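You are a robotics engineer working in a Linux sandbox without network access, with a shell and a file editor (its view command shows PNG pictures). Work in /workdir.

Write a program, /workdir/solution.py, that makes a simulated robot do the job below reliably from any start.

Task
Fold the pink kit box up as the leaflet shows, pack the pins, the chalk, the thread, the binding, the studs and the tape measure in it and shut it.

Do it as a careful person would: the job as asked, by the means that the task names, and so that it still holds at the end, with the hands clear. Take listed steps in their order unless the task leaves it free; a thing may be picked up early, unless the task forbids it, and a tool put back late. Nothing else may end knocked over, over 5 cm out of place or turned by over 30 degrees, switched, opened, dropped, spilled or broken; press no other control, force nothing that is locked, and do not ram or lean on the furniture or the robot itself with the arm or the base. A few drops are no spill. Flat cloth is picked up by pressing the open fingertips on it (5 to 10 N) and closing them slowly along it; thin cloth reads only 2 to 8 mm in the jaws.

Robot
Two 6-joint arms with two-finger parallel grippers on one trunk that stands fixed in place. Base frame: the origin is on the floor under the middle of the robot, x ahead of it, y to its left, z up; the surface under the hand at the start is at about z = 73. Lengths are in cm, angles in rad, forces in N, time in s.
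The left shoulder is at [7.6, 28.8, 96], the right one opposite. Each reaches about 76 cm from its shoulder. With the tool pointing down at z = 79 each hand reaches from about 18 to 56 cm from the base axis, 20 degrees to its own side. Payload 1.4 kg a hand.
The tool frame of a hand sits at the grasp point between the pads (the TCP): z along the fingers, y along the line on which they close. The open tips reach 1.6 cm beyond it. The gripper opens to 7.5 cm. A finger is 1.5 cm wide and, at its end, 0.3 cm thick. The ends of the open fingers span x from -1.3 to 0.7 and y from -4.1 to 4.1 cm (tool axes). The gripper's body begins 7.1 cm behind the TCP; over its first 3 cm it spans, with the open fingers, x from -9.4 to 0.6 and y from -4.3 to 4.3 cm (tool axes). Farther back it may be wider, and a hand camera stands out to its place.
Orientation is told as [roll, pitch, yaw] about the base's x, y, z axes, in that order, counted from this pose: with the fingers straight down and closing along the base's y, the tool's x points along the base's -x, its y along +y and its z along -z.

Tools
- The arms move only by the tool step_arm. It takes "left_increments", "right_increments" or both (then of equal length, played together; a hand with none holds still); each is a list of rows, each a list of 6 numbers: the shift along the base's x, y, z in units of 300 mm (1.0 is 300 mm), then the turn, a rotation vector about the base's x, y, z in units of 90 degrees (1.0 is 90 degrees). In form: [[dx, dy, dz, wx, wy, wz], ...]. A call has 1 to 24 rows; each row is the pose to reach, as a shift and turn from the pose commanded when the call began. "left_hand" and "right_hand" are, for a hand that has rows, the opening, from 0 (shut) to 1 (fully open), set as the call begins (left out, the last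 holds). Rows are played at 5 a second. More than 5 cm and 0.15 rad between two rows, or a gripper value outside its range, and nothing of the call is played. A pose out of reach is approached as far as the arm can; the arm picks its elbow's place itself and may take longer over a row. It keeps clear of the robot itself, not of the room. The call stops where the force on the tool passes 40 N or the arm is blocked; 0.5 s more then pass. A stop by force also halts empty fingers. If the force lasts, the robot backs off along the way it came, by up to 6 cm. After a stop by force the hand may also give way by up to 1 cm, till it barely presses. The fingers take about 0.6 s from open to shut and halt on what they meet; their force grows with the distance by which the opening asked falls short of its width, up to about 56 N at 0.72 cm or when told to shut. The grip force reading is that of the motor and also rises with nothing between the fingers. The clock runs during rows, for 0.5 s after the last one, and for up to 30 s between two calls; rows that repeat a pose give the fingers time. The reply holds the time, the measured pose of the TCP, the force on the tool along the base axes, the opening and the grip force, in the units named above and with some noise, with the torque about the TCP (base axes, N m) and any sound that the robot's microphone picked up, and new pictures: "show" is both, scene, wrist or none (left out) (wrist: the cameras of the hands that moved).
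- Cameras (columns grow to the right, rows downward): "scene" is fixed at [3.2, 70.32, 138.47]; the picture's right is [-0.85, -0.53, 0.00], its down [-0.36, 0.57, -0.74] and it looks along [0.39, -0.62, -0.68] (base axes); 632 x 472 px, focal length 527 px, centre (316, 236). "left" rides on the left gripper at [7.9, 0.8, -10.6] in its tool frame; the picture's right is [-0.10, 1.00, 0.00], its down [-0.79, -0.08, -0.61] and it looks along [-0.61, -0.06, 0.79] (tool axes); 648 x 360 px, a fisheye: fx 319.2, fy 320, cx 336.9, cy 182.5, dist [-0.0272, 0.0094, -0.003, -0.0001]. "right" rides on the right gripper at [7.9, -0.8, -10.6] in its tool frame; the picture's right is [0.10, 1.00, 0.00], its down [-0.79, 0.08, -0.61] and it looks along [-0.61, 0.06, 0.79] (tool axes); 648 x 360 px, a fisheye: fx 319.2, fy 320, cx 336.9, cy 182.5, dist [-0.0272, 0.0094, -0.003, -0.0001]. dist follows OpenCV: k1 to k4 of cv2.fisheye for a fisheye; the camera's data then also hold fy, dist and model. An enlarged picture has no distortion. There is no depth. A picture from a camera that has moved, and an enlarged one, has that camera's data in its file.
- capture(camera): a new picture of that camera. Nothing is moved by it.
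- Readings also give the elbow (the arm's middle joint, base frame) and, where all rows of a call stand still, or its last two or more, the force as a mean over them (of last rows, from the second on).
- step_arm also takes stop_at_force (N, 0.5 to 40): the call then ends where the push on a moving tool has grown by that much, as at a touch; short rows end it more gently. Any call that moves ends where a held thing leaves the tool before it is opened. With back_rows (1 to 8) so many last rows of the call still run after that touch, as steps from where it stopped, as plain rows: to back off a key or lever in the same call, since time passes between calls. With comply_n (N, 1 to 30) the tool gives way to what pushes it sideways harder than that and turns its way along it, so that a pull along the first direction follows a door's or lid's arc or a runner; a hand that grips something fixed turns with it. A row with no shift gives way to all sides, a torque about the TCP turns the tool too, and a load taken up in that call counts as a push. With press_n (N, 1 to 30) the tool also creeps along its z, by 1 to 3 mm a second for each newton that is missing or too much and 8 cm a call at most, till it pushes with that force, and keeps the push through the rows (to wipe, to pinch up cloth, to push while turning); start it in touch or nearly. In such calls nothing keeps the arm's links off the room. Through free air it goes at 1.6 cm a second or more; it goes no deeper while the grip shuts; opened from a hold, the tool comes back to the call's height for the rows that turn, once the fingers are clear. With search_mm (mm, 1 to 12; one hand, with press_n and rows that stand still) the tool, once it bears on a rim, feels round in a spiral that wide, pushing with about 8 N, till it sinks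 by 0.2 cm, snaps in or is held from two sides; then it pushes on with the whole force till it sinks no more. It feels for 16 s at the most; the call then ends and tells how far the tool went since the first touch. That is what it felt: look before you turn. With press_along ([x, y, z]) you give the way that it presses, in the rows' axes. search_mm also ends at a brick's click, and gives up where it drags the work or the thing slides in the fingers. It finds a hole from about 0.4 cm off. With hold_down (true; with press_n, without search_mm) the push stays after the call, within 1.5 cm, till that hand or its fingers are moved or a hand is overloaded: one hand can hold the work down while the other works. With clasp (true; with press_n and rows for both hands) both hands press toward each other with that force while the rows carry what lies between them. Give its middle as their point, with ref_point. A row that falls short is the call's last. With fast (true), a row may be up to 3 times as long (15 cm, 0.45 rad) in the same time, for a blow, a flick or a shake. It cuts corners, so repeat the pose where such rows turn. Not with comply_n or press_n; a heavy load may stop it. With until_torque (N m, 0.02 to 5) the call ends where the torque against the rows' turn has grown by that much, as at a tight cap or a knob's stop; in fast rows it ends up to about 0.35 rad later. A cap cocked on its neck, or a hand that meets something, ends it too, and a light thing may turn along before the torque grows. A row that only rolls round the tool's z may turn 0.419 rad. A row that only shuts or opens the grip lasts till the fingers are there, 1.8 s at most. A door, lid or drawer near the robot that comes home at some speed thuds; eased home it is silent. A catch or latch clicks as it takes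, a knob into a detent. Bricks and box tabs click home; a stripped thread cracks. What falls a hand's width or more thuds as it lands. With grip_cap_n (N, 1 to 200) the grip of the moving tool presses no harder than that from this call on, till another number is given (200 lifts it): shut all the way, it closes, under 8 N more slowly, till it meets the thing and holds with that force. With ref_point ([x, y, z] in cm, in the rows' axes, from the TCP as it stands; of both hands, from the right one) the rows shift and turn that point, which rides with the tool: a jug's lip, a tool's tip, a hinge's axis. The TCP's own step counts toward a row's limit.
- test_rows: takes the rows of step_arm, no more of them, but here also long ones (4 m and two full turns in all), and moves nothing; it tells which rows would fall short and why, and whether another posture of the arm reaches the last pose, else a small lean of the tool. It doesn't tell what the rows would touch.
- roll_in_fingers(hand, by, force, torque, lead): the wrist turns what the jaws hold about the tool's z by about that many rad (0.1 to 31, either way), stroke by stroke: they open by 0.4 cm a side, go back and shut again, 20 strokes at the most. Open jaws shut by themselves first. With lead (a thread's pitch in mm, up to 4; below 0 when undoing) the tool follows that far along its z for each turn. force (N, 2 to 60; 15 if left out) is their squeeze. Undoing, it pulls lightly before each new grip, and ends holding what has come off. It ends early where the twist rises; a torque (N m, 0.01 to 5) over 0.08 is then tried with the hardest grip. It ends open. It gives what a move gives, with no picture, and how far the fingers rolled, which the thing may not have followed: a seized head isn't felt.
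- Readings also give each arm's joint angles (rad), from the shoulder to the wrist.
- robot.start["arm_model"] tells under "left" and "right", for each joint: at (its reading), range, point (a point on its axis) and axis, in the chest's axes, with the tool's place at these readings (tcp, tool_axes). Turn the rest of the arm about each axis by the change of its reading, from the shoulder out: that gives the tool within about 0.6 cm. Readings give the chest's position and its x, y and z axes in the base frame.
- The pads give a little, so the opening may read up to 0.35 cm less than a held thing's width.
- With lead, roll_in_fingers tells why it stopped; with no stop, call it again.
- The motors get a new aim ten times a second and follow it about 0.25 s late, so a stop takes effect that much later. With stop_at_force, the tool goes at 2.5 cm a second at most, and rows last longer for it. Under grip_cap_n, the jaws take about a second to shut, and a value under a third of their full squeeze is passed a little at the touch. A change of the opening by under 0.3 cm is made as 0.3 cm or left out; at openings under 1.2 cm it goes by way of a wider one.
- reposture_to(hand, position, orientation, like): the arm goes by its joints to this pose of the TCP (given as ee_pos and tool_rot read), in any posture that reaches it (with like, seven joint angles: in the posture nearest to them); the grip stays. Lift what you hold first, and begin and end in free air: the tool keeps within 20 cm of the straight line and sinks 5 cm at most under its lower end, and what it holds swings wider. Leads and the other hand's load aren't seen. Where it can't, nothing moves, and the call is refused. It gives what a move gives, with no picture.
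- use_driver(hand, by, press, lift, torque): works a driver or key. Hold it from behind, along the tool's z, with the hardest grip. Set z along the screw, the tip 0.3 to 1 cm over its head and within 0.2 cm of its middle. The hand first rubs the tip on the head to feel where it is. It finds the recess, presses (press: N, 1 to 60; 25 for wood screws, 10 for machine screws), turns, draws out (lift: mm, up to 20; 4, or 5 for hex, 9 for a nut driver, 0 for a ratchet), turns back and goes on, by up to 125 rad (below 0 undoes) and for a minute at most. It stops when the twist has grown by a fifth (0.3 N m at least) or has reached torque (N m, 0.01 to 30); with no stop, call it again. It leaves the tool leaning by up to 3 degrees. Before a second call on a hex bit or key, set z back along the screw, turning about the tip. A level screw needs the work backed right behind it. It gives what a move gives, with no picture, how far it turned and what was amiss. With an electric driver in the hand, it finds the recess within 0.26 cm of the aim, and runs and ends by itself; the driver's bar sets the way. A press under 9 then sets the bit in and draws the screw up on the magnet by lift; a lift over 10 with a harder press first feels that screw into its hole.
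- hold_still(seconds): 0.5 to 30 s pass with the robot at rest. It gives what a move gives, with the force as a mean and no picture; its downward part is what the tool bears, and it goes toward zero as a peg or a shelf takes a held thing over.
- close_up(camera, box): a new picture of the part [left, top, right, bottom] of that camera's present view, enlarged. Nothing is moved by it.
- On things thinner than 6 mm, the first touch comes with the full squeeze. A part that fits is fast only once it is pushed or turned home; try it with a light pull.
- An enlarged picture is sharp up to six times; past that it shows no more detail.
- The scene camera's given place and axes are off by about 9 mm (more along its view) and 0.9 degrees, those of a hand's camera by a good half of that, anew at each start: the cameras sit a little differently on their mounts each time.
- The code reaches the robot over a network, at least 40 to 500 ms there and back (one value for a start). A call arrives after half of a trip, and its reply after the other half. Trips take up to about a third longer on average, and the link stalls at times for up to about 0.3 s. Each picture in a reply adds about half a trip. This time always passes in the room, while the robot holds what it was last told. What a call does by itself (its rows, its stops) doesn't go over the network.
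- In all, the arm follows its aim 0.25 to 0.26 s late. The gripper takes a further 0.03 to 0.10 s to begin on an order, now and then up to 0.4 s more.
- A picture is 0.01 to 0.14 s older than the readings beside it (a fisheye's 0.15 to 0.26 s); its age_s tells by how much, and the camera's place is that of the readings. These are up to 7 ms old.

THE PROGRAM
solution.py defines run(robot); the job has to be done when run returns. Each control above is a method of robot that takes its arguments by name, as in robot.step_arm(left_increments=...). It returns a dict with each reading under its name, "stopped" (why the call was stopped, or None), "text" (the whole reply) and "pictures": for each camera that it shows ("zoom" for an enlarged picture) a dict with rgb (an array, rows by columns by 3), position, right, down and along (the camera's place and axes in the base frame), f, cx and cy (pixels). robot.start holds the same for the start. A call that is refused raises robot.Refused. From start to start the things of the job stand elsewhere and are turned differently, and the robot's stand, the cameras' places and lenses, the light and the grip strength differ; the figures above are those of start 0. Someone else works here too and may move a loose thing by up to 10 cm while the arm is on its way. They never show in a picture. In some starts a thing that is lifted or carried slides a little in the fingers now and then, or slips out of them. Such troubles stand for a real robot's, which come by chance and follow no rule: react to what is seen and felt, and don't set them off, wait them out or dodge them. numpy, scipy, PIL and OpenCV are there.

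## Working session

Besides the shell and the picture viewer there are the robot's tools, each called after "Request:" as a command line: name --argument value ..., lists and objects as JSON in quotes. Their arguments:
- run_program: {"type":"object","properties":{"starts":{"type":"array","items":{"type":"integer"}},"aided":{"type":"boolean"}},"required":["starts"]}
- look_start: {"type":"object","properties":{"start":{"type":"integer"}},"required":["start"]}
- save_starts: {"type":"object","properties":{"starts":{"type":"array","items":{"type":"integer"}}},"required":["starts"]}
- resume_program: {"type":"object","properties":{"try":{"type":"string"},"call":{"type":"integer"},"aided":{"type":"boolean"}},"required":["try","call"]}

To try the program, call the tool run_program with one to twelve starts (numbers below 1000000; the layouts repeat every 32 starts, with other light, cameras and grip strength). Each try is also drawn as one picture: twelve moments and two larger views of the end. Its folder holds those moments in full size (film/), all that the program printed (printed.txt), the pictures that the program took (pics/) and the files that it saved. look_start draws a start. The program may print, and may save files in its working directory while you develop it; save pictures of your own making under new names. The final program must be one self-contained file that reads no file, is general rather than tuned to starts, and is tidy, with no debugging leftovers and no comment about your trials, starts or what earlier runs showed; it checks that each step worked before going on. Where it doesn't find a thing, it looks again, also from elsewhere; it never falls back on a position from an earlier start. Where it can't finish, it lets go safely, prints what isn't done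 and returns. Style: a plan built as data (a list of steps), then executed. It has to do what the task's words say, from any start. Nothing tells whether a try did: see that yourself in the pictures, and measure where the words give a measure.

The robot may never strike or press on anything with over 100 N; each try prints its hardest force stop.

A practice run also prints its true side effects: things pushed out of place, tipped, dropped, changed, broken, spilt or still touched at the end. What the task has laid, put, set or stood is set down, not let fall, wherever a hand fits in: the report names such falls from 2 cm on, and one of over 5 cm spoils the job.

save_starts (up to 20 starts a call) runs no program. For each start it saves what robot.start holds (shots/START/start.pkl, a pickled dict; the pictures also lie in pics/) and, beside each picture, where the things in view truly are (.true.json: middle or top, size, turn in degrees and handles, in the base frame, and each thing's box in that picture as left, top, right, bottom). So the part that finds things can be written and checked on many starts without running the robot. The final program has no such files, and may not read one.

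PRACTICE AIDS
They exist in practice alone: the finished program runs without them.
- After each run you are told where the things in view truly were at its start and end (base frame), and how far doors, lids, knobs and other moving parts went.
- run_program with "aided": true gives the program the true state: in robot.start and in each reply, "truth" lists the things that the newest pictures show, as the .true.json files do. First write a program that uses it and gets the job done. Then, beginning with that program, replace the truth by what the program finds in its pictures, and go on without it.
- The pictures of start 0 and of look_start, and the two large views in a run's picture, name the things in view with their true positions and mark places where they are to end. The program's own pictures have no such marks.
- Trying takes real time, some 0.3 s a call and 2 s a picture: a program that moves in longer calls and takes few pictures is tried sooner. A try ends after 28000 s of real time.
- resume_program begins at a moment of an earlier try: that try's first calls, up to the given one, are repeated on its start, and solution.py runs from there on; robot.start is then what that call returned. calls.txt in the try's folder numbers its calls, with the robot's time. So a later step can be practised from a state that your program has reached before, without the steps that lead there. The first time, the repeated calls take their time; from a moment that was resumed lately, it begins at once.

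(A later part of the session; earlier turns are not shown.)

```bash
cd /workdir; cat src/a_base.py src/b_box.py src/f_rig.py
```

```text
"""Fold the pink kit box, pack the six things into it and shut it.

Lengths are in cm, forces in N, and angles in degrees except for the arms' joints.
A pose is a 4 x 4 matrix; most functions also take stacks of them.
"""
import re
from collections import Counter
from contextlib import suppress
from dataclasses import dataclass, field, replace
from functools import cached_property, lru_cache, reduce
from itertools import groupby, product

import cv2
import numpy as np
from scipy import ndimage, sparse
from scipy.optimize import least_squares
from scipy.sparse.csgraph import dijkstra
from scipy.spatial.transform import Rotation

TABLE = 73.0
HANDS = ('left', 'right')
SIGN = {'left': 1, 'right': -1}
OTHER = {'left': 'right', 'right': 'left'}
X, Y, UP = np.eye(3)


class Trouble(Exception):
    """A step went wrong and has to be looked at again."""


class Halted(Trouble):
    """An arm met too much resistance."""


# ---------------------------------------------------------------- geometry

def dot(a, b):
    return np.einsum('...i,...i->...', a, b)


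def norm(v):
    return np.sqrt(dot(v, v))


def unit(v):
    return v / (norm(v)[..., None] + 1e-12)


def polar(angle):
    return np.stack([np.cos(np.radians(angle)), np.sin(np.radians(angle))], -1)


def wrap(angle):
    return (angle + 180) % 360 - 180


def turned(rotvec):
    return Rotation.from_rotvec(rotvec).as_matrix()


def rot(axis, angle):
    return turned(np.radians(angle) * np.asarray(axis, float))


def pose(place, axes):
    place, axes = np.asarray(place, float), np.asarray(axes, float)
    result = np.zeros(np.broadcast_shapes(place.shape[:-1], axes.shape[:-2]) + (4, 4))
    result[..., :3, :3], result[..., :3, 3], result[..., 3, 3] = axes, place, 1
    return result


def axes_of(z, x):
    """Axes with the given z, and with x as near as it can be to the given one."""
    z = unit(np.asarray(z, float))
    x = unit(x - z * dot(x, z)[..., None])
    return np.stack([x, np.cross(z, x), z], -1)


def lying(spot):
    """The pose of something that lies on the table at (x, y, yaw)."""
    spot = np.asarray(spot, float)
    (c, s), zero = np.moveaxis(polar(spot[..., 2]), -1, 0), 0 * spot[..., 0]
    return pose(np.stack([spot[..., 0], spot[..., 1], zero + TABLE], -1),
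                axes_of(np.stack([zero, zero, zero + 1], -1), np.stack([c, s, zero], -1)))


def carried(T, points):
    """Points given in the frame T, in the outer frame."""
    return np.asarray(points, float) @ np.swapaxes(T[..., :3, :3], -1, -2) + T[..., None, :3, 3]


def twisted(T, twist):
    """The pose T shifted by twist[:3] and turned about its own origin by twist[3:]."""
    return pose(T[..., :3, 3] + twist[..., :3], turned(twist[..., 3:]) @ T[..., :3, :3])


def twist_to(start, end):
    turn = end[..., :3, :3] @ np.swapaxes(start[..., :3, :3], -1, -2)
    return np.concatenate([end[..., :3, 3] - start[..., :3, 3], Rotation.from_matrix(turn).as_rotvec()], -1)


# ---------------------------------------------------------------- the arms

SHOULDER = {hand: np.array([6.0, 30.0 * SIGN[hand], 96.0]) for hand in HANDS}
NECK, UPPER, FORE, WRIST, HAND, CRANK = 2.0, 26.4, 25.22, 7.4, 16.65, 4.35
ELBOW_BEND = 0.24
TIP = 1.6
JAWS = 7.5
LIMITS = np.array([[-2.58, 3.02], [-1.536, 2.059], [0.36, 3.054], [-1.536, 1.536], [0.035, 3.107], [-2.059, 2.059]]).T
STIFFNESS = np.array([8000, 8000, 8000, 1000, 1000, 1000.0])
FRICTION = np.radians([0.13, 0.33, 0.3, 0.25, 0.2, 0.28])
LINK_MASS = np.array([1.47, 0.98, 0.47, 0.4, 0.75])
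MAX_LEAN = 8.7
FINGERS_DOWN = np.diag([-1.0, 1.0, -1.0])

# Balls (x, y, z, radius) in the tool frame that wrap the open gripper, its wrist and its camera.
BALLS = np.array([(x, s * y, z, r) for s in (1, -1) for x, y, z, r in (
    (0, 4, 0.4, 1.6), (-1, 4, -3, 2.5), (-0.8, 4.7, -5.9, 2.8), (-4.6, 4.4, -4.8, 2.7), (-7.9, 4.95, -6.65, 2.5))]
    + [(-CRANK, 0, -9, 4.5), (-CRANK, 0, -13, 3.3), (-CRANK, 0, -HAND, 3.4),
       (8.6, 0.8, -12.4, 2.2), (4.8, 0, -12.4, 1.7), (1, 0, -13, 1.8)])
BEAM_MIDDLE, BEAM_HALF = np.array([0, 0, 82.8]), np.array([15.4, 43, 3])


def joints(hand, T):
    """The joint angles that put the tool at T; out of reach, the elbow's lies beyond its limit."""
    x, z = T[..., :3, 0], T[..., :3, 2]
    wrist = T[..., :3, 3] - HAND * z - CRANK * x - SHOULDER[hand]
    ahead = unit(wrist * (1, 1, 0))
    across = np.cross(UP, ahead)
    sideways = dot(z, across)
    link = unit(z - across * sideways[..., None])
    end = wrist - WRIST * link
    out, up = dot(end, ahead) - NECK, end[..., 2]
    span = np.hypot(out, up) + 1e-9
    upper = np.arctan2(up, out) + np.arccos(np.clip((UPPER ** 2 + span ** 2 - FORE ** 2) / (2 * UPPER * span), -1, 1))
    fore = np.arctan2(up - UPPER * np.sin(upper), out - UPPER * np.cos(upper))
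    pitch = np.arctan2(link[..., 2], dot(link, ahead))
    pitch = np.where(pitch > 1.6, pitch - 2 * np.pi, pitch)
    x0 = np.cross(across, link)
    return np.stack([-SIGN[hand] * np.arctan2(ahead[..., 1], ahead[..., 0]), np.pi / 2 - upper,
                     ELBOW_BEND + upper - fore, fore - pitch - ELBOW_BEND,
                     np.pi / 2 + SIGN[hand] * np.arcsin(np.clip(sideways, -1, 1)),
                     -SIGN[hand] * np.arctan2(dot(x, np.cross(z, x0)), dot(x, x0))], -1)


def chain(hand, q):
    """The tool's pose, and a point and the axis of each joint, at the joint angles q."""
    s, q = SIGN[hand], np.moveaxis(q, -1, 0)[..., None]
    ahead = X * np.cos(q[0]) - s * Y * np.sin(q[0])
    across = np.cross(UP, ahead)
    pitches = np.pi / 2 - np.cumsum([q[1], q[2] - ELBOW_BEND, q[3] + ELBOW_BEND], 0)
    upper, fore, link = ahead * np.cos(pitches) + UP * np.sin(pitches)
    points = SHOULDER[hand] + np.cumsum([0 * ahead, NECK * ahead, UPPER * upper, FORE * fore, WRIST * link, 0 * ahead], 0)
    z = link * np.sin(q[4]) - s * across * np.cos(q[4])
    x0 = np.cross(across, link)
    x = x0 * np.cos(q[5]) - s * np.cross(z, x0) * np.sin(q[5])
    axes = [0 * ahead - s * UP, across, across, across, -s * x0, -s * z]
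    return pose(points[5] + HAND * z + CRANK * x, axes_of(z, x)), np.stack(list(points), -2), np.stack(axes, -2)


PARKED = {hand: chain(hand, np.array([0.0, -0.2, 1.75, 0.85, np.pi / 2, 0]))[0] for hand in HANDS}


def leaned(hand, q, point, force):
    """The joint angles to command so that the soft arm, held at q, presses with this force at this point.

    Also how far beyond the tool the whole force takes the command; no more than MAX_LEAN of that is given.
    """
    T, points, axes = chain(hand, q)
    give = dot(np.cross(axes, point[..., None, :] - points), force[..., None, :]) / STIFFNESS
    shift = norm(chain(hand, q + give)[0][..., :3, 3] - T[..., :3, 3])
    return q + give * np.minimum(1, MAX_LEAN / (shift + 1e-9))[..., None], shift


def balls(hand, T):
    return carried(T, BALLS[:, :3] * (1, SIGN[hand], 1))


def box_distance(offsets):
    return norm(np.maximum(offsets, 0)) + np.minimum(reduce(np.maximum, np.moveaxis(offsets, -1, 0)), 0)


def trunk_gap(hand, T):
    """The gap between the gripper and the robot's beam and shoulders."""
    at = balls(hand, T)
    beam = box_distance(abs(at - BEAM_MIDDLE) - BEAM_HALF)
    shoulder = box_distance(np.stack([np.hypot(at[..., 0] - 7, abs(at[..., 1]) - 30) - 5.8, abs(at[..., 2] - 96) - 10], -1))
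    return (np.minimum(beam, shoulder) - BALLS[:, 3]).min(-1)


def off_the_trunk(hand, T):
    """The pose T, shifted away from the trunk if the robot would refuse it as too near."""
    for _ in range(3):
        gap, *beside = trunk_gap(hand, twisted(T, 0.1 * np.eye(4, 6, -1)))
        T = twisted(T, np.r_[unit(np.array(beside) - gap) * max(0, 0.6 - gap), 0, 0, 0])
    return T


def joint_room(q):
    return np.minimum(q - LIMITS[0], LIMITS[1] - q).min(-1)


MOTOR = 3.3
ARM_RADII = np.r_[BALLS[:, 3], MOTOR, MOTOR, np.full(14, 3.6)]


def motor_balls(hand, points, axes):
    """The middles of the balls that wrap the motor standing out from the wrist, given the arm's joints."""
    return points[..., 4:5, :] + SIGN[hand] * axes[..., 4:5, :] * np.array([[4.5], [7]])


def arm_balls(hand, T):
    """The middles of the balls that wrap the whole arm; their sizes are ARM_RADII."""
    _, points, axes = chain(hand, joints(hand, T))
    stops = np.r_[np.linspace(1.1, 1.85, 6), np.linspace(2, 3, 7), 3.5]
    links = np.maximum(0, 1 - abs(stops[:, None] - np.arange(6))) @ points
    return np.concatenate([balls(hand, T), motor_balls(hand, points, axes), links], -2)


def arms_gap(hand, T, other_T):
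    """The gap between one arm with its tool at T and the other with its tool at other_T."""
    own, other = arm_balls(hand, T), arm_balls(OTHER[hand], other_T)
    return (norm(own[..., None, :] - other[..., None, :, :]) - ARM_RADII[:, None] - ARM_RADII).min((-1, -2))


def finger_slice(height, width, count=2):
    """Points on the inner and outer faces of both fingers, so far above their tips."""
    back = np.interp(height, (0, 1.05, 3.25, 5.2, 6.2, 6.65), (-0.65, -1.35, -3.35, -5.35, -7.35, -9.4))
    return np.array([[(x, s * (width / 2 + y), TIP - height) for x in np.linspace(back, 0.6, count)
                      for y in (0, 0.25 + 0.344 * min(height, 6.7))] for s in (1, -1)])


@lru_cache
def gripper_skin(width):
    """Points (x, y, z, radius) on the gripper, opened this wide, from 2.5 cm above its tips on."""
    skin = [(*point, 0) for height, count in ((3, 4), (4, 4), (5, 5), (5.8, 6), (6.65, 8), (7.8, 8))
            for point in finger_slice(height, width, count).reshape(-1, 3)]
    skin += [(x, y, TIP - h, 0) for x in np.linspace(-9.4, 0.6, 7) for y in np.linspace(-4.4, 4.4, 5) for h in (8.4, 10.3)]
    skin += [(-CRANK, 0, TIP - h, 3) for h in (13, 16, 19, 22)] + [(x, 0, -12.2, 1) for x in (0, 1.5, 3, 4.5, 6)]
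    return np.array(skin + [(8.3, 0, -12, 2.6)])


# ---------------------------------------------------------------- the box

CARD = 0.3
HALF_LENGTH, HALF_WIDTH = 10.65, 8.16
WALL, TOP, INNER, LID, FLAP = 4.82, 0.66, 4.62, 15.24, 3.92


@dataclass(frozen=True)
class Panel:
    """A panel of the flat blank. Its frame has the floor's middle as origin and y toward the lid."""
    parent: str
    hinge: tuple
    outward: tuple
    outline: tuple

    @property
    def length(self):
        return ((np.array(self.outline) - self.hinge) @ self.outward).max()

    @property
    def breadth(self):
        """Half the length of the edge that lies opposite the hinge."""
        corners = np.array(self.outline) - self.hinge
        return abs(corners[corners @ self.outward > self.length - 0.01] @ self.outward[::-1]).min()


def cut_blank():
    def both(*half):
        return half + tuple((-x, y) for x, y in half[::-1])

    blank = {
        'floor': Panel('', (0, 0), (0, 0), both((10.65, -8.16), (10.65, 8.16))),
        'front wall': Panel('floor', (0, -8.16), (0, -1), both((10.75, -12.98), (10.75, -8.16))),
        'wall top': Panel('front wall', (0, -12.98), (0, -1), both((10.35, -13.64), (10.35, -12.98))),
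        'inner wall': Panel('wall top', (0, -13.64), (0, -1), both((10.15, -18.26), (10.35, -13.64))),
        'back wall': Panel('floor', (0, 8.16), (0, 1), both((10.68, 8.16), (10.68, 12.98))),
        'lid': Panel('back wall', (0, 12.98), (0, 1), both((10.2, 12.98), (10.2, 28.22))),
        'lid flap': Panel('lid', (0, 28.22), (0, 1), both((9.72, 28.22), (8.58, 32.14)))}
    for s, side in ((-1, 'left '), (1, 'right ')):
        for name, parent, hinge, outward, outline in (
                ('side', 'floor', (10.65, 0), (1, 0), ((10.65, -7.82), (15.47, -7.82), (15.47, 7.82), (10.65, 7.82))),
                ('front ear', side + 'side', (13.1, -7.82), (0, -1),
                 ((10.93, -7.82), (10.93, -13.8), (14.35, -13.8), (15.29, -11.75), (15.29, -7.82))),
                ('back ear', side + 'side', (13.1, 7.82), (0, 1),
                 ((10.93, 7.82), (15.28, 7.82), (15.28, 11.35), (14.28, 13.33), (10.93, 13.33))),
                ('wing', 'lid', (10.2, 22), (1, 0), ((10.2, 13.4), (11.79, 14.12), (12.61, 15.04), (13.41, 16.27),
                                                     (14.22, 17.96), (14.22, 25.95), (10.2, 27.53)))):
            blank[side + name] = Panel(parent, (s * hinge[0], hinge[1]), (s * outward[0], outward[1]),
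                                       tuple((s * x, y) for x, y in outline[::s]))
    return blank


BLANK = cut_blank()
PANELS = list(BLANK)
CREASES = PANELS[1:]


def rides_on(panel, crease):
    return bool(panel) and (panel == crease or rides_on(BLANK[panel].parent, crease))


RIDES = np.array([[rides_on(panel, crease) for crease in CREASES] for panel in PANELS])


def solid(name):
    """A panel's faces (normal, offset, whether it is a bare cut) and points with directions along its rims."""
    creases = [p for n, p in BLANK.items() if p.parent and name in (n, p.parent)]
    faces, rims = [(*UP, CARD / 2, 0), (*-UP, CARD / 2, 0)], []
    corners = np.array(BLANK[name].outline)
    for a, b in zip(corners, np.roll(corners, -1, 0)):
        along, count = unit(b - a), int(norm(b - a) / 0.6)
        normal = np.array([along[1], -along[0]])
        cut = all(abs((a - p.hinge) @ p.outward) + abs((b - p.hinge) @ p.outward) > 0.01 for p in creases)
        faces.append((*normal, 0, normal @ a, cut))
        rims += [(PANELS.index(name), *a + (b - a) * (k + 0.5) / count, z, *along, 0)
                 for k in range(count) for z in (CARD / 2, -CARD / 2)]
    return np.array(faces), np.array(rims)


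FACES = [solid(name)[0] for name in PANELS]
RIMS = np.concatenate([solid(name)[1] for name in PANELS])
RIM_PANEL = RIMS[:, 0].astype(int)


def fold(angles):
    """The pose of each panel in the box's frame, whose origin is on the table."""
    frames = {'floor': pose(UP * CARD / 2, np.eye(3))}
    for name in CREASES:
        panel = BLANK[name]
        turn, hinge = rot(np.cross((*panel.outward, 0), UP), angles[name]), np.array((*panel.hinge, 0))
        frames[name] = frames[panel.parent] @ pose(hinge - turn @ hinge, turn)
    return np.array(list(frames.values()))


def rim_points(frames, chosen=slice(None)):
    T = frames[RIM_PANEL[chosen]]
    return dot(T[:, :3, :3], RIMS[chosen, None, 1:4]) + T[:, :3, 3]


def hits_pink(frames, origin, rays):
    """Whether each ray first meets a printed face of the card, rather than a cut edge or nothing."""
    depth, pink = np.full(len(rays), np.inf), np.zeros(len(rays), bool)
    for T, faces in zip(frames, FACES):
        normals = faces[:, :3] @ T[:3, :3].T
        rate = rays @ normals.T + 1e-12
        reach = (faces[:, 3] - normals @ (origin - T[:3, 3])) / rate
        entries = np.where(rate < 0, reach, -np.inf)
        near = entries.max(1)
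        hit = (near < np.where(rate < 0, np.inf, reach).min(1)) & (near > 0) & (near < depth)
        depth[hit], pink[hit] = near[hit], faces[entries[hit].argmax(1), 4] == 0
    return pink


def card_gap(frames, points, skip=()):
    """How far points are from the nearest panel."""
    gaps = []
    for T, name in zip(frames, PANELS):
        if name not in skip:
            low, high = np.min(BLANK[name].outline, 0), np.max(BLANK[name].outline, 0)
            local = (points - T[:3, 3]) @ T[:3, :3]
            gaps.append(box_distance(abs(local - (*(low + high) / 2, 0)) - (*(high - low) / 2, CARD / 2)))
    return np.min(gaps, 0, initial=np.inf)


def body_gap(poses, angles, width, skip=()):
    """The gap between the gripper's body, at poses in the box's frame, and the table or the box folded like this."""
    skin = gripper_skin(width)
    points = carried(poses, skin[:, :3])
    return (np.minimum(card_gap(fold(angles), points, skip), points[..., 2]) - skin[:, 3]).min(-1)


def rise(angles, crease):
    """The angle between the table and a panel, counting the creases between it and the floor."""
    return angles[crease] + rise(angles, BLANK[crease].parent) if crease in angles else 0

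# ---------------------------------------------------------------- moving and looking

@dataclass(frozen=True)
class Aim:
    """A pose for a tool, and the force with which it is to press there, at a point given in its own frame."""
    pose: np.ndarray
    force: np.ndarray = field(default_factory=lambda: 0 * UP)
    point: np.ndarray = field(default_factory=lambda: TIP * UP)

    def within(self, T):
        return Aim(T @ self.pose, T[..., :3, :3] @ self.force, self.point)

    def shifted(self, by):
        return Aim(pose(self.pose[..., :3, 3] + by, self.pose[..., :3, :3]))

    def backed(self, by):
        return self.shifted(-by * self.pose[..., :3, 2])

    def leaning(self, hand):
        point = dot(self.pose[..., :3, :3], self.point[..., None, :]) + self.pose[..., :3, 3]
        return leaned(hand, joints(hand, self.pose), point, self.force)

    def command(self, hand):
        return self.leaning(hand)[0] if self.force.any() else joints(hand, self.pose)


def stacked(aims):
    return np.array([aim.pose for aim in aims])


def read_pose(reply, hand):
    return pose(reply[hand + '_ee_pos'], Rotation.from_euler('xyz', reply[hand + '_tool_rot']).as_matrix() @ FINGERS_DOWN)


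def spaced(*counts):
    """Even shares up to 1, at least as many as each of these counts."""
    count = np.ceil(max(1, *counts))
    return np.arange(1, count + 1) / count


def as_rows(start, poses):
    return (twist_to(start, poses) / ([30] * 3 + [np.pi / 2] * 3)).tolist()


class Arm:
    """What one arm was last told, all in terms of its own readings."""

    def __init__(self, hand, reply):
        self.hand = hand
        self.drag, self.trim = np.zeros((2, 6))
        self.restart(reply)

    def restart(self, reply):
        self.command = read_pose(reply, self.hand)
        self.aim = Aim(self.command)

    def fell_short(self, text, path, commands):
        """The command has ended part way along the row that the reply names."""
        row, *lack = map(float, re.search(r'\(row (\d+):.*?short by ([\d.]+) cm and ([\d.]+) rad', text).groups())
        poses = np.array([[self.command, self.aim.pose], *zip(commands, stacked(path))])
        steps = twist_to(poses[int(row) - 1], poses[int(row)])
        weights = np.array([1, 20])
        lengths = weights * norm(steps[0].reshape(2, 3))
        share = np.clip(1 - weights * lack @ lengths / (lengths @ lengths + 1e-9), 0, 1)
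        self.command, aim = twisted(poses[int(row) - 1], share * steps)
        self.aim = Aim(aim)

    def rows(self, aims, pace, rest):
        """The aims on the way through these, and the poses to command for them, ahead of the joints' friction."""
        path = []
        for start, end in zip([self.aim] + aims, aims):
            step = twist_to(start.pose, end.pose)
            far = np.array([step, twist_to(*(chain(self.hand, aim.command(self.hand))[0] for aim in (start, end)))])
            point = end.point if end.force.any() else start.point
            path += [Aim(twisted(start.pose, t * step), start.force + t * (end.force - start.force), point)
                     for t in spaced(norm(far[:, :3]).max() / pace, norm(far[:, 3:]).max() / 0.115)]
        path += path[-1:] * rest
        aims, commands = [], [self.command]
        for aim, change in zip(path, np.diff([joints(self.hand, aim.pose) for aim in [self.aim] + path], axis=0)):
            self.drag = np.clip(self.drag + change / 0.003, -1, 1)
            q = np.clip(aim.command(self.hand) + FRICTION * self.drag + self.trim, LIMITS[0] + 0.005, LIMITS[1] - 0.005)
            step = twist_to(commands[-1], off_the_trunk(self.hand, chain(self.hand, q)[0]))
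            shares = spaced(norm(step[:3]) / 4.8, norm(step[3:]) / 0.145)
            aims += [aim] * len(shares)
            commands += list(twisted(commands[-1], np.outer(shares, step)))
        return aims, np.array(commands[1:])


class Rig:
    """The robot together with what is believed about it and the box."""

    def __init__(self, robot):
        self.robot, self.reply = robot, robot.start
        self.arms = {hand: Arm(hand, robot.start) for hand in HANDS}
        self.belief = Belief()
        self.room, self.things, self.packed = None, {}, {}
        self.clicks, self.refused = 0, []

    @property
    def frame(self):
        return lying(self.belief.spot)

    def tool(self, hand):
        return self.belief.true_tool(hand, read_pose(self.reply, hand))

    def local(self, hand):
        """A tool's pose in the box's frame."""
        return np.linalg.inv(self.frame) @ self.tool(hand)

    def width(self, hand):
        return self.reply[hand + '_grip_width']

    def call(self, name, **arguments):
        try:
            reply = getattr(self.robot, name)(**arguments)
        except self.robot.Refused as refusal:
            raise Trouble(f'refused: {refusal}')
        if 'left_ee_pos' in reply:
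            for hand in HANDS:
                travel = joints(hand, read_pose(reply, hand)) - joints(hand, read_pose(self.reply, hand))
                self.belief.arm_moved(hand, abs(travel).sum())
            self.reply = reply
        self.clicks += len(re.findall('click', reply['text']))
        if 'other arm' in reply['text']:
            self.refused.append(self.tool('right'))
        return reply

    def wait(self, seconds):
        self.call('hold_still', seconds=seconds)

    def move(self, hand, aims, pace=3.6, width=None, cap=None, rest=1, free=False):
        """Take a tool through aims in the base frame, at so many cm a row. A free move ends without touching."""
        arm = self.arms[hand]
        aims = [replace(aim, pose=self.belief.read_tool(hand, aim.pose)) for aim in aims] or [arm.aim]
        options = {} if width is None else {hand + '_hand': float(np.clip(width / JAWS, 0, 1))}
        options.update({} if cap is None else {'grip_cap_n': cap})
        for _ in range(3):
            aims = self.play(arm, *arm.rows(aims, pace, rest), options)
            if not aims:
                break
        if free:
            miss = joints(hand, arm.aim.pose) - joints(hand, read_pose(self.reply, hand))
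            arm.trim = np.clip(arm.trim + 0.5 * np.clip(miss, -0.03, 0.03), -0.03, 0.03)

    def play(self, arm, path, commands, options):
        """Send the rows. Card that shifts in the jaws may stop a call; then return the aims that are left."""
        for first in range(0, len(path), 24):
            reply = self.call('step_arm', **{arm.hand + '_increments': as_rows(arm.command, commands[first:first + 24])}, **options)
            if not reply['stopped'] and 'short' not in reply['text']:
                arm.aim, arm.command = path[first:first + 24][-1], commands[first:first + 24][-1]
                continue
            if not reply['stopped']:
                arm.fell_short(reply['text'], path[first:], commands[first:])
                raise Trouble('the arm fell short')
            other = self.arms[OTHER[arm.hand]]
            holding = other.aim
            arm.restart(reply)
            other.restart(reply)
            if holding.force.any():
                self.play(other, *other.rows([holding], 1.5, 1), {})
            if 'held thing' not in reply['stopped']:
                raise Halted(reply['stopped'])
            return path[first + int(re.search(r'row (\d+)', reply['stopped']).group(1)) - 1:]
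        return []

    def follow(self, hand, aims, **options):
        """As move, with aims in the box's frame."""
        self.move(hand, [aim.within(self.frame) for aim in aims], **options)

    def grip(self, hand, width, cap=None, rest=2):
        self.move(hand, [], width=width, cap=cap, rest=rest)

    def room_gap(self, middles, radii):
        return self.room.gap(middles, radii, max((thing.size[2] for name, thing in THINGS.items() if name not in self.packed), default=0))

    def clearances(self, hand, T):
        """For poses of a tool: its gaps to the trunk, the other arm, the table, the box and the surroundings."""
        at = arm_balls(hand, T)
        gaps = [trunk_gap(hand, T) - 0.5, arms_gap(hand, T, self.tool(OTHER[hand])) - 1.5, (at[..., 2] - ARM_RADII).min(-1) - TABLE]
        if self.room:
            gaps += [(card_gap(self.belief.frames(), at) - ARM_RADII).min(-1), self.room_gap(balls(hand, T), BALLS[:, 3])]
        return np.array(gaps)

    def flight(self, hand, goal, floor):
        """The room to spare and the aims for a way through free air, by higher postures where the direct one is too tight."""
        start, end = joints(hand, self.tool(hand)), joints(hand, goal)

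        def raised(q, reach, height):
            ahead = np.array([np.cos(q[0]), -SIGN[hand] * np.sin(q[0]), 0])
            place = SHOULDER[hand] * (1, 1, 0) + reach * ahead + height * UP
            return np.r_[joints(hand, pose(place, axes_of(-UP, -ahead)))[:5], q[5]]

        def lifted(height, back=0):
            return [joints(hand, Aim(T).backed(back).shifted(height * UP).pose) for T in (self.tool(hand), goal)]

        highs = (30, 86), (30, 93), (24, 93), (24, 102), (30, 106)
        detours = [[], lifted(4), lifted(9), lifted(2, 8)] + [[raised((start + end) / 2, *high)] for high in highs]
        detours += [[first, raised(first, *high), raised(last, *high), last] for first, last in (lifted(3), lifted(2, 8)) for high in highs]
        best = None
        for detour in detours:
            stops = [start, *detour, end]
            q = np.concatenate([np.linspace(a, b, int(abs(b - a).max() / 0.07) + 2)[1:] for a, b in zip(stops, stops[1:])])
            path = chain(hand, np.r_[[start], q])[0]
            gaps = self.clearances(hand, path)
            gaps[2] -= floor
            ends = gaps[:, [0, -1], None] - 0.3
            away = norm(path[:, :3, 3] - path[[0, -1], None, :3, 3])
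            wanted = np.maximum(np.minimum(ends.min(1), 2), np.minimum((ends + 0.3 * away).min(1), 0.5))
            spare = min((gaps - wanted).min(), 30 * joint_room(q[:-1]).min(initial=1))
            if best is None or spare > best[0]:
                best = spare, [Aim(T) for T in path[1:]]
            if spare >= 0:
                break
        return best

    def fly(self, hand, goal, width=None, floor=0):
        spare, path = self.flight(hand, goal, floor)
        if spare < -1.5:
            raise Trouble(f'no free way for the {hand} arm')
        self.move(hand, path, width=width, rest=2, free=True)

    def parked(self, hand):
        return norm(twist_to(self.tool(hand), PARKED[hand])[:3]) < 5

    def park(self, hand):
        """Take an arm out of the way, after the other one if that is idle and hinders it."""
        if self.parked(hand):
            return
        if not self.parked(OTHER[hand]) and not self.arms[OTHER[hand]].aim.force.any():
            own, other = (self.flight(arm, PARKED[arm], 0)[0] for arm in (hand, OTHER[hand]))
            if own < min(0, other):
                self.fly(OTHER[hand], PARKED[OTHER[hand]])
        self.fly(hand, PARKED[hand])

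    def picture(self, camera):
        view = View.of(camera, self.call('capture', camera=camera)['pictures'][camera])
        tool = None if camera == 'scene' else read_pose(self.reply, camera)
        true = self.belief.true_view(view, tool)
        hidden = np.any([true.fingers(self.tool(hand), self.width(hand)) if hand == camera
                         else true.cover(arm_balls(hand, self.tool(hand)), ARM_RADII) for hand in HANDS], 0)
        return Shot(view, tool, hidden, np.where(hidden, np.nan, pinkness(view.rgb)))

    @staticmethod
    def search(priors, shots):
        """The best fit of the box to these pictures, wherever it lies, if it is folded as in one of the priors."""
        guesses = []
        for prior, shot in product(priors, shots):
            near = prior.spot[:2] if prior.spot.any() else np.array([40.0, 0])
            for spot in likely_spots(prior.true_view(shot.view, shot.tool), shot.pink, prior.angles, near):
                guesses.append(prior.copy())
                guesses[-1].expect_spot(spot)
        return Fit.best(sorted(guesses, key=lambda guess: sum(shot.overlap(guess) for shot in shots) @ (-1, 1))[:8], shots)

    def see(self, shots, doubts=()):
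        """Measure the box, also trying out other angles (doubts) for some creases. Return how far it had shifted."""
        before = self.belief.copy()
        before.loosen(0.15, 0.4, 1.5)
        guesses = [before] + [before.supposing(doubt) for doubt in doubts]
        fit = Fit.best(guesses, shots).mended(shots)
        if not fit.holds(0.65, 0.85):
            shots = [self.picture('scene')] + [shot for shot in shots if shot.view.camera != 'scene']
            for guess in guesses:
                guess.loosen(0.5, 1.5, 3)
            fit = Fit.best(guesses, shots).mended(shots)
        if not fit.holds(0.65, 0.85):
            found = self.search(guesses, shots).mended(shots)
            fit = found if found.holds(0.6, 0.88, 100) and found.score > fit.score else fit
        if not fit.holds(0.5, 0.82):
            raise Trouble('the box is not to be made out')
        self.belief = fit.belief
        return norm(self.belief.spot[:2] - before.spot[:2]) + 0.25 * abs(wrap(self.belief.spot[2] - before.spot[2]))

    def look(self, *cameras, doubts=()):
        return self.see([self.picture(camera) for camera in cameras], doubts)
```

```bash
cd /workdir; cat src/g_site.py src/i_pack.py
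```

```text
# ---------------------------------------------------------------- hands on the card

@dataclass(frozen=True)
class Section:
    """An upright plane across a crease, in the box's frame: u runs outward from the origin, v up from the table.

    The jaws close within this plane, the camera is on one side of it, and the tool may be pitched out of it.
    """
    origin: tuple
    outward: tuple
    facing: int = 1
    pitch: float = 0

    @classmethod
    def across(cls, crease, facing, pitch=0, along=0.0):
        """At a crease of the flat blank, shifted along it toward the camera's side."""
        panel = BLANK[crease]
        return cls(tuple(panel.hinge + along * facing * np.array(panel.outward)[::-1] * (-1, 1)), panel.outward, facing, pitch)

    def vector(self, uv):
        return np.array((*self.outward, 0.0)) * uv[0] + UP * uv[1]

    def tip(self, uv, tilt, off=0.0, force=(0, 0), bearing=None):
        """The wrist tilted outward, and at uv the point between the fingertips, or that off cm farther out.

        The force acts there too, unless bearing says how far out it does.
        """
        axes = axes_of(self.vector(-polar(90 - tilt)), self.facing * np.cross(UP, self.vector((1, 0)))) @ rot(Y, self.pitch)
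        place = (*self.origin, 0) + self.vector(uv - off * polar(-tilt)) - TIP * axes[:, 2]
        outer = axes[:, 1] @ self.vector(polar(-tilt))
        return Aim(pose(place, axes), self.vector(force), np.array([0, outer * (off if bearing is None else bearing), TIP]))

    def grip(self, angle, radius, press=0):
        """Holding by its faces a flap that stands at this angle, and pressing its crease onto the table."""
        aim = self.tip((0, CARD / 2) + radius * polar(angle), 90 - angle, force=(0, -press))
        return replace(aim, point=((*self.origin, 0) - aim.pose[:3, 3]) @ aim.pose[:3, :3])


@dataclass(frozen=True)
class Grasp:
    """The left hand taking a flap of this length, at rest at this angle, by its faces."""
    section: Section
    length: float
    rest: float

    @property
    def tilt(self):
        return float(np.clip(66 - self.rest, 0, 40))

    @property
    def overlap(self):
        lowest = 0.45 + 0.75 * abs(np.sin(np.radians(self.section.pitch)))
        return min(2.2, (self.length * polar(self.rest)[1] - lowest) / polar(self.tilt)[0])

    @property
    def radius(self):
        return self.length - self.overlap - 0.3 * min(1, abs(90 - self.tilt - self.rest) / 28)

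    def scoop(self, out, width=3.3):
        """The outer finger reaching under the flap's edge, so far out from it."""
        tip = self.length * polar(self.rest) - self.overlap * polar(90 - self.tilt) + (0.15 + out, 0)
        return self.section.tip(tip, self.tilt, width / 2)

    def at(self, angle, press=0):
        return self.section.grip(angle, self.radius, press)

    def above(self):
        return self.scoop(1.1).backed(6)

    def aims(self):
        return [self.above(), self.scoop(1.1), self.at(90 - self.tilt, 4)]

    def take(self, rig):
        """From above, close the jaws on the flap."""
        rig.follow('left', [self.scoop(1.1).backed(3)], pace=1.5, width=3.3, free=True)
        rig.follow('left', [self.scoop(1.1), self.scoop(0.1)], pace=0.7)
        rig.follow('left', [self.scoop(0.1, 1.5)], width=1.5, cap=40)
        rig.follow('left', [self.at(90 - self.tilt)], pace=0.6, width=0, rest=4)
        if not 0.05 < rig.width('left') < 0.7:
            raise Trouble('the flap is not between the jaws')

    def swing(self, rig, start, end):
        rig.follow('left', [self.at(angle, 5) for angle in np.linspace(start, end, int(abs(end - start) / 6) + 2)])

    def let_go(self, rig, angle, rest):
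        """Open as far as the flap springs back from this angle, and draw off it."""
        rig.follow('left', [self.at(angle)], pace=0.8)
        rig.grip('left', max(3, 2 * self.length * abs(polar(angle - rest)[1]) + 1.2), rest=3)
        rig.follow('left', [self.at(angle).backed(6)], pace=2, rest=2)


PITCHES = 0, 10, -10, 20, -20, 30, -30


# ---------------------------------------------------------------- where to work

EASY, FIT = 2.0, 0.7
# The share of an aim's force that must be reached; the right hand only holds down.
NEEDED = {'left': 1.0, 'right': 0.68}
LIFTED = 17


@dataclass(frozen=True)
class Way:
    """A way to do a step: its choice, the aims in the box's frame that the hands must reach, and its drawback.

    With points to hold, the right hand presses the box down at one of them, in a stance found for the purpose.
    With the poses of the card's panels, a wrist that comes low has to keep clear of them.
    """
    choice: object
    left: list = ()
    right: list = ()
    drawback: float = 0
    hold: list = ()
    stance: Aim = None
    card: np.ndarray = None


class Site(Rig):
    """The rig, with the means to judge where the box should lie and to bring it there."""

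    def __init__(self, robot):
        super().__init__(robot)
        self.tries = Counter()

    def lenience(self, step):
        """The degrees by which a fold may fall short, once doing it again has not helped."""
        return 3 * max(0, self.tries[step] - 1)

    def ease(self, hand, aim):
        """How comfortably an arm takes up each of a stack of aims; below 0 it cannot."""
        errors = self.belief.x[SLOT[hand]]

        def gap_as_read(q):
            return trunk_gap(hand, twisted(chain(hand, q)[0], np.r_[-errors[10:13], 0, 0, 0]))

        q = joints(hand, aim.pose) - errors[:6]
        ease = 10 * joint_room(q)
        near = ease > 0
        aim = replace(aim, pose=aim.pose[near], force=np.broadcast_to(aim.force, (len(near), 3))[near])
        limits = [ease[near], gap_as_read(q[near]) - 0.8, self.room_gap(balls(hand, aim.pose), BALLS[:, 3]) + 1]
        if aim.force.any():
            q, lean = aim.leaning(hand)
            limits += [10 * joint_room(q - errors[:6]) + 0.7, gap_as_read(q - errors[:6]) - 0.3, MAX_LEAN + 0.7 - NEEDED[hand] * lean]
        ease[near] = np.min(limits, 0)
        return ease

    def wrist_ease(self, hand, T, frames, card):
        """How well the wrist's motor clears the table, the surroundings and the card, with the box at each of the frames."""
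        motor = motor_balls(hand, *chain(hand, joints(hand, T))[1:])
        local = carried(np.linalg.inv(frames), motor)
        gaps = np.minimum(card_gap(card, local), local[..., 2]).min(-1) - MOTOR
        return np.minimum(gaps - 0.5, self.room_gap(motor, MOTOR))

    def rate(self, way, frames, bar=0):
        """The least ease along a way, for the box lying at each of the frames; exact only where above the bar."""
        rating = np.full(len(frames), EASY)
        if len(way.hold):
            rating = np.minimum(rating, (68 - norm((carried(frames, way.hold) - SHOULDER['right'])[..., :2]).min(-1)) / 4)
        for hand in HANDS:
            for aim in getattr(way, hand)[::-1]:
                alive = rating > bar
                if alive.any():
                    rating[alive] = np.minimum(rating[alive], self.ease(hand, aim.within(frames[alive])))
                    if way.card is not None and aim.pose[2, 2] > -0.75:
                        alive = rating > bar
                        rating[alive] = np.minimum(rating[alive], self.wrist_ease(hand, frames[alive] @ aim.pose, frames[alive], way.card))
        return rating

    def rate_best(self, ways, frames):
        """For each of the frames, the rating of the best of these ways, less its drawback; 0 if none will do."""
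        best = np.zeros(len(frames))
        for way in ways:
            best = np.maximum(best, (1 - way.drawback) * self.rate(way, frames, best / (1 - way.drawback)))
        return best

    def find_stance(self, way, angles, frame):
        """How well the right hand can hold the box down clear of the card and the left arm, and the aim for it."""
        which, swing, tilt, roll = np.array(list(product(range(len(way.hold)), range(-60, 61, 20), range(10, 60, 9),
                                                         range(-120, 121, 30)))).T
        tips = carried(frame, way.hold)[which]
        ahead = tips - SHOULDER['right']
        ahead = np.c_[polar(np.degrees(np.arctan2(ahead[:, 1], ahead[:, 0])) + swing), 0 * swing]
        axes = axes_of(ahead * polar(tilt)[:, 1:] - UP * polar(tilt)[:, :1], -ahead) @ rot(UP, roll[:, None])
        aim = Aim(pose(tips - TIP * axes[..., 2], axes), -14 * UP)
        rating = np.minimum(self.ease('right', aim), self.ease('right', aim.shifted(8 * UP)))
        for refused in self.refused:
            rating[norm(balls('right', aim.pose) - balls('right', refused)).max(-1) < 5] = 0
        alive = np.flatnonzero(rating > 0)
        poses = np.linalg.inv(frame) @ aim.pose
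        rating[alive] = np.minimum(rating[alive], 1.3 * (body_gap(poses[alive], angles, 0) - 0.5))
        gap = np.where(rating > 0, 6.0, 0)
        for left in way.left:
            alive = np.flatnonzero(gap > 0)
            pressing = chain('right', replace(aim, pose=aim.pose[alive]).command('right'))[0]
            gap[alive] = np.minimum(gap[alive], arms_gap('right', np.array([aim.pose[alive], pressing]), frame @ left.pose).min(0))
        rating = np.minimum(rating, gap / 2)
        best = np.argmax(np.minimum(rating, 1.3) + gap / 8 - tilt / 200 - 0.03 * which - 9 * (rating <= 0))
        return rating[best], Aim(poses[best])

    def choose(self, ways, frame):
        """The best of these ways for the box lying there, and its rating."""
        rated = [((1 - way.drawback) * self.rate(way, frame[None])[0], way) for way in ways]
        best = 0, None
        for rating, way in sorted(rated, key=lambda pair: -pair[0])[:3]:
            if rating > best[0] and len(way.hold):
                ease, stance = self.find_stance(way, self.belief.angles, frame)
                rating, way = min(rating, ease), replace(way, stance=stance)
            if rating > best[0]:
                best = rating, way
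        return best

    def leeway(self, frames):
        """For the box at each of the frames: its gap to the surroundings, or its want of support."""
        rim = rim_points(fold(self.belief.angles))
        hull = cv2.convexHull(rim[:, :2].astype(np.float32))[:, 0]
        points = carried(frames, np.r_[rim[::20], np.c_[hull, 0 * hull[:, 0]]])
        gap = np.minimum(lookup(np.minimum(self.room.to_board, self.room.to_tall), points), norm(points[..., :2]) - 14).min(-1)
        floor = carried(frames, [(0, 0, 0), *[(*corner, 0) for corner in BLANK['floor'].outline]])
        support = lookup(self.room.to_edge, floor) - (7, -3, -3, -3, -3)
        return np.minimum(gap, support.min(-1))

    def approach(self, hand, aim, width, way):
        """Fly to an aim over the box and look from there; follow the box if it has moved."""
        if not self.arms[OTHER[hand]].aim.force.any():
            self.park(OTHER[hand])
        for _ in range(3):
            self.fly(hand, aim.within(self.frame).pose, width, floor=3)
            shift = self.look(hand)
            if shift > 1 and self.rate(way, self.frame[None])[0] <= 0:
                raise Trouble('the box has moved out of reach')
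            if shift < 2:
                return
        raise Trouble('the box does not lie still')

    def hold_down(self, way, force):
        """Press the box onto the table with the right hand's shut fingers."""
        self.approach('right', way.stance.shifted(8 * UP), 0, way)
        self.follow('right', [way.stance.shifted(3 * UP), way.stance.shifted(1.8 * UP)], pace=1.8, free=True)
        self.follow('right', [way.stance, replace(way.stance, force=-force * UP)], pace=0.5)

    def rehearse(self, way):
        """Ask the robot whether the left arm can go this way beside the right one."""
        aims = [replace(aim, pose=self.belief.read_tool('left', aim.pose)) for aim in (aim.within(self.frame) for aim in way.left)]
        commands = np.array([chain('left', aim.command('left'))[0] for aim in aims])
        if 'other arm' in self.call('test_rows', left_increments=as_rows(self.arms['left'].command, commands))['text']:
            raise Trouble('the arms would meet')

    def lift_holder(self, way):
        self.follow('right', [way.stance, way.stance.shifted(8 * UP)], pace=2)

    def handles(self):
        """The ways to move the box: by a side that stands up, or else by the fingertips pressed on its floor."""
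        angles, ways = self.belief.angles, []
        for side, facing, pitch in product(('left side', 'right side'), (1, -1), PITCHES):
            grasp = Grasp(Section.across(side, facing, pitch, 1), WALL, angles[side])
            if grasp.rest > LIFTED and body_gap(grasp.at(90).pose, angles, CARD, [side]) > 0.6:
                ways.append(Way((side, grasp), [grasp.at(90).backed(6), grasp.at(90)], drawback=abs(pitch) / 100))
        if max(angles['left side'], angles['right side']) < 45:
            for y, turn in product((-5, 5), range(0, 360, 90)):
                drag = Section((0, y), tuple(polar(turn))).tip((0, CARD), 0, force=(0, -9))
                ways.append(Way(None, [drag.shifted(7 * UP), drag], drawback=0.5))
        return ways

    def routes(self, handles):
        """A grid of free spots, and the cheapest route to each: nodes count the spots unheld, then held by each handle."""
        here = self.belief.spot
        offsets = np.stack(np.meshgrid(np.arange(-40, 41, 2), np.arange(-60, 61, 2), np.arange(-180, 180, 6), indexing='ij'), -1)
        spots, away = here + offsets, norm(offsets * (1, 1, 0.4))
        inside = (away == 0) | (spots[..., 0] > 18) & (norm(spots[..., :2] - SHOULDER['left'][:2]) < 66)
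        leeway = np.full(inside.shape, -np.inf)
        leeway[inside] = self.leeway(lying(spots[inside]))
        free = leeway > np.minimum(1.0, leeway[away == 0] - 0.8 + 0.15 * away)
        index = np.where(free, np.cumsum(free).reshape(free.shape) - 1, -1)
        spots, leeway, frames, count, start = spots[free], leeway[free], lying(spots[free]), free.sum(), index[away == 0][0]

        moves = [m for m in product((-1, 0, 1), repeat=3) if m > (0, 0, 0)]
        padded = np.pad(np.pad(index, ((1, 1), (1, 1), (0, 0)), constant_values=-1), ((0, 0), (0, 0), (1, 1)), 'wrap')
        pairs = [np.c_[np.arange(count), np.roll(padded, np.negative(m), (0, 1, 2))[1:-1, 1:-1, 1:-1][free],
                       np.full(count, round(10 * norm(np.array(m) * (2, 2, 1.5))))] for m in moves]
        a, b, length = np.concatenate([pair[pair[:, 1] >= 0] for pair in pairs]).T
        links = []
        for layer, way in enumerate(handles, 1):
            ease = self.rate(way, frames)
            strain = 1 + 2 * way.drawback + 2 * np.maximum(0, 2.5 - leeway) + np.maximum(0, 1.5 - ease)
            ok = (ease[a] > 0.4) & (ease[b] > 0.4) & (bool(way.choice) | (spots[a, 2] == spots[b, 2]))
            stops = np.flatnonzero(ease > 0.4)
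            takes = stops[self.rate(Way(None, way.choice[1].aims() if way.choice else []), frames[stops]) > 0.25]
            held, effort = layer * count, length[ok] / 40 * (strain[a[ok]] + strain[b[ok]])
            links += [(a[ok] + held, b[ok] + held, effort), (b[ok] + held, a[ok] + held, effort),
                      (takes, takes + held, np.full(len(takes), 60.0 if way.choice else 120.0)), (stops + held, stops, np.ones(len(stops)))]
        a, b, effort = map(np.concatenate, zip(*links))
        graph = sparse.coo_matrix((effort, (a, b)), ((len(handles) + 1) * count,) * 2).tocsr()
        cost, came = dijkstra(graph, indices=start, return_predecessors=True)
        return spots, cost[:count] + 8 * np.maximum(0, 3 - leeway), came

    def best_spot(self, spots, cost, steps):
        """The worth and number of the spot that suits the first of these steps, and as many of the next as may be."""
        frames, angles = lying(spots), self.belief.angles
        ways, alive = steps[0].ways(self, angles), np.flatnonzero(np.isfinite(cost))
        worth = np.full(len(spots), -np.inf)
        worth[alive] = -cost[alive]
        for k, step in enumerate(steps[:6]):
            rating = self.rate_best(step.ways(self, angles), frames[alive])
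            worth[alive] += np.interp(rating, (0, FIT, EASY), (0, 70, 90)) if k else np.interp(rating, (0, FIT, EASY), (-600, 0, 90))
            worth[alive[rating <= 0]] -= 0 if k else np.inf
            alive, angles = alive[rating > 0.5 * FIT], {**angles, **step.outcome}
        best = -np.inf, None
        for _ in range(25):
            spot = worth.argmax()
            if worth[spot] <= best[0]:
                break
            shortfall = self.rate_best(ways, frames[[spot]])[0] - self.choose(ways, frames[spot])[0]
            if shortfall < self.rate_best(ways, frames[[spot]])[0] and worth[spot] - 150 * shortfall > best[0]:
                best = worth[spot] - 150 * shortfall, spot
            worth[norm(np.c_[spots[:, :2] - spots[spot, :2], wrap(spots[:, 2] - spots[spot, 2]) / 3]) < 5] = -np.inf
        return best

    def first_leg(self, steps):
        """The handle and the spots for the first part of the way to a better place, or nothing if there is none."""
        handles = self.handles()
        spots, cost, came = self.routes(handles)
        nodes = [self.best_spot(spots, cost, steps)[1]]
        if nodes[0] is None:
            raise Trouble('there is no place at which it can be done')
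        while came[nodes[-1]] >= 0:
            nodes.append(came[nodes[-1]])
        layers, places = np.divmod(nodes[-2::-1], len(spots))
        if len(layers):
            path = spots[places[:layers.argmin()]]
            path[:, 2] = np.unwrap(path[:, 2], period=360)
            path[1:-1] = (path[:-2] + path[1:-1] + path[2:]) / 3
            return handles[layers[0] - 1], path

    def slide(self, handle, path):
        """Slide the box over the table through these spots."""
        planned = self.belief.spot.copy()
        side, grasp = handle.choice or (None, None)
        self.approach('left', grasp.above() if grasp else handle.left[0], 3.3 if grasp else 6, handle)
        shift = self.belief.spot - planned
        if norm(shift * (1, 1, 0.3)) > 2:
            return
        frames = lying(path + np.linspace(1, 0, len(path))[:, None] * shift)
        if grasp:
            grasp = replace(grasp, rest=self.belief.angles[side])
            grasp.take(self)
            grasp.swing(self, 90 - grasp.tilt, 90)
            self.move('left', [grasp.at(90, 0.5).within(T) for T in frames], pace=2)
            self.belief.expect_spot(path[-1])
            self.belief.expect({side: max(grasp.rest, 50)}, 4)
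            grasp.let_go(self, 90, self.belief.angles[side])
        else:
            above, drag = handle.left
            self.follow('left', [drag.shifted(1.2 * UP), drag.shifted(0), drag], pace=0.5)
            pulls = 4 * unit(np.diff(frames[:, :3, 3], axis=0))
            self.move('left', [replace(drag.within(T), force=drag.force + pull) for T, pull in zip(frames[1:], pulls)], pace=1, rest=2)
            self.belief.expect_spot(path[-1], 2)
            self.follow('left', [drag.shifted(0), above], pace=1.5)
        self.look('left', 'scene')

    def prepare(self, steps):
        """Bring the box to where the first of these steps can be done, and return the way to do it."""
        for _ in range(7):
            rating, way = self.choose(steps[0].ways(self, self.belief.angles), self.frame)
            leg = rating < FIT and self.first_leg(steps)
            if not leg:
                break
            self.slide(*leg)
        if way is None:
            raise Trouble('the box does not lie where it can be worked on')
        return way


# ---------------------------------------------------------------- packing

def jaws_around(spot, foot, pitch, turn=0, cant=0):
    """The jaws across the narrow side of a thing: pitched about the line they close on, and canted across it."""
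    level = axes_of(-UP, np.array([*polar(spot[2] + turn), 0]))
    axes = level @ rot(X, cant) @ rot(Y, pitch)
    tip = np.array([*spot[:2], foot + 0.6 + 0.006 * abs(pitch) + 0.025 * abs(cant)]) + 0.7 * level[:, 0]
    return Aim(pose(tip - TIP * axes[:, 2], axes))


@dataclass(frozen=True)
class Pack:
    """Pick a thing up and set it down at its place in the box."""
    name: str
    tries = 6
    outcome = {}
    CARRY = 6.2

    def __str__(self):
        return f'packing the {self.name}'

    def done(self, rig):
        return self.name in rig.packed

    def pick(self, rig, hold):
        spot, foot = rig.things[self.name]
        return jaws_around(spot, TABLE + foot, *hold)

    def pick_ease(self, rig, hand, aim):
        """How well a hand reaches an aim at the thing, clear of the table, the box and the other things."""
        poses = stacked([aim, aim.shifted(self.CARRY * UP)])
        ease = min(10 * joint_room(joints(hand, poses) - rig.belief.x[SLOT[hand][:6]]).min(), trunk_gap(hand, poses).min() - 0.8)
        if ease <= 0:
            return ease
        skin = gripper_skin(6.6)
        lowest = (carried(aim.pose, skin[:, :3])[:, 2] - skin[:, 3]).min() - TABLE - rig.things[self.name][1] - 1.9
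        tall = (lookup(rig.room.to_tall, balls(hand, aim.pose)) - BALLS[:, 3]).min() + 1
        return min(ease, 3 * lowest, tall)

    def ways(self, rig, angles):
        thing, ways = THINGS[self.name], []
        for hand, pitch in product(HANDS[::-1], (0, 10, -12, -24, -34)):
            holds = product([pitch], range(0, 360, 30 if thing.round else 180), (0, 7, -7, 13, -13))
            ease, hold = max((min(self.pick_ease(rig, hand, self.pick(rig, hold)), 1.5) - abs(hold[2]) / 15, hold) for hold in holds)
            for yaw in (90, -90):
                put = jaws_around((*thing.slot, yaw), CARD + 0.1, pitch)
                if ease > 0.1 and body_gap(put.pose, angles, thing.size[1] + 0.9) > 0.1:
                    drawback = min(0.6, abs(pitch) / 100 + 0.3 * (1.5 - ease))
                    ways.append(Way((hand, hold), **{hand: [put.shifted(self.CARRY * UP), put]}, drawback=drawback))
        return ways

    def hover(self, rig, hand, hold):
        """Bring the open hand over the thing, following it if it has moved, and return the aim to pick it up at."""
        for _ in range(3):
            rig.park(OTHER[hand])
            rig.fly(hand, self.pick(rig, hold).shifted(self.CARRY * UP).pose, min(JAWS, THINGS[self.name].size[1] + 2.6), floor=3)
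            shift = rig.locate(self.name, hand)
            if self.pick_ease(rig, hand, self.pick(rig, hold)) <= 0:
                raise Trouble(f'the {self.name} lay elsewhere')
            if shift < 2:
                return self.pick(rig, hold)
        raise Trouble(f'the {self.name} is not to be made out from above')

    def perform(self, rig, way):
        (hand, hold), thing = way.choice, THINGS[self.name]
        above, put = getattr(way, hand)
        pick = self.hover(rig, hand, hold)
        rig.move(hand, [pick.shifted(2.5 * UP)], pace=2, free=True)
        rig.move(hand, [pick], pace=1)
        rig.grip(hand, 0, cap=22, rest=6)
        if abs(rig.width(hand) + 0.15 - thing.size[1]) > 0.8:
            rig.grip(hand, min(JAWS, max(rig.width(hand), thing.size[1]) + 2))
            raise Trouble(f'the jaws did not close on the {self.name}')
        rig.carry(hand, self.name, [pick.shifted(self.CARRY * UP)], above, put)
        rig.look(hand)
        rig.locate(self.name, hand, 0.6)
```

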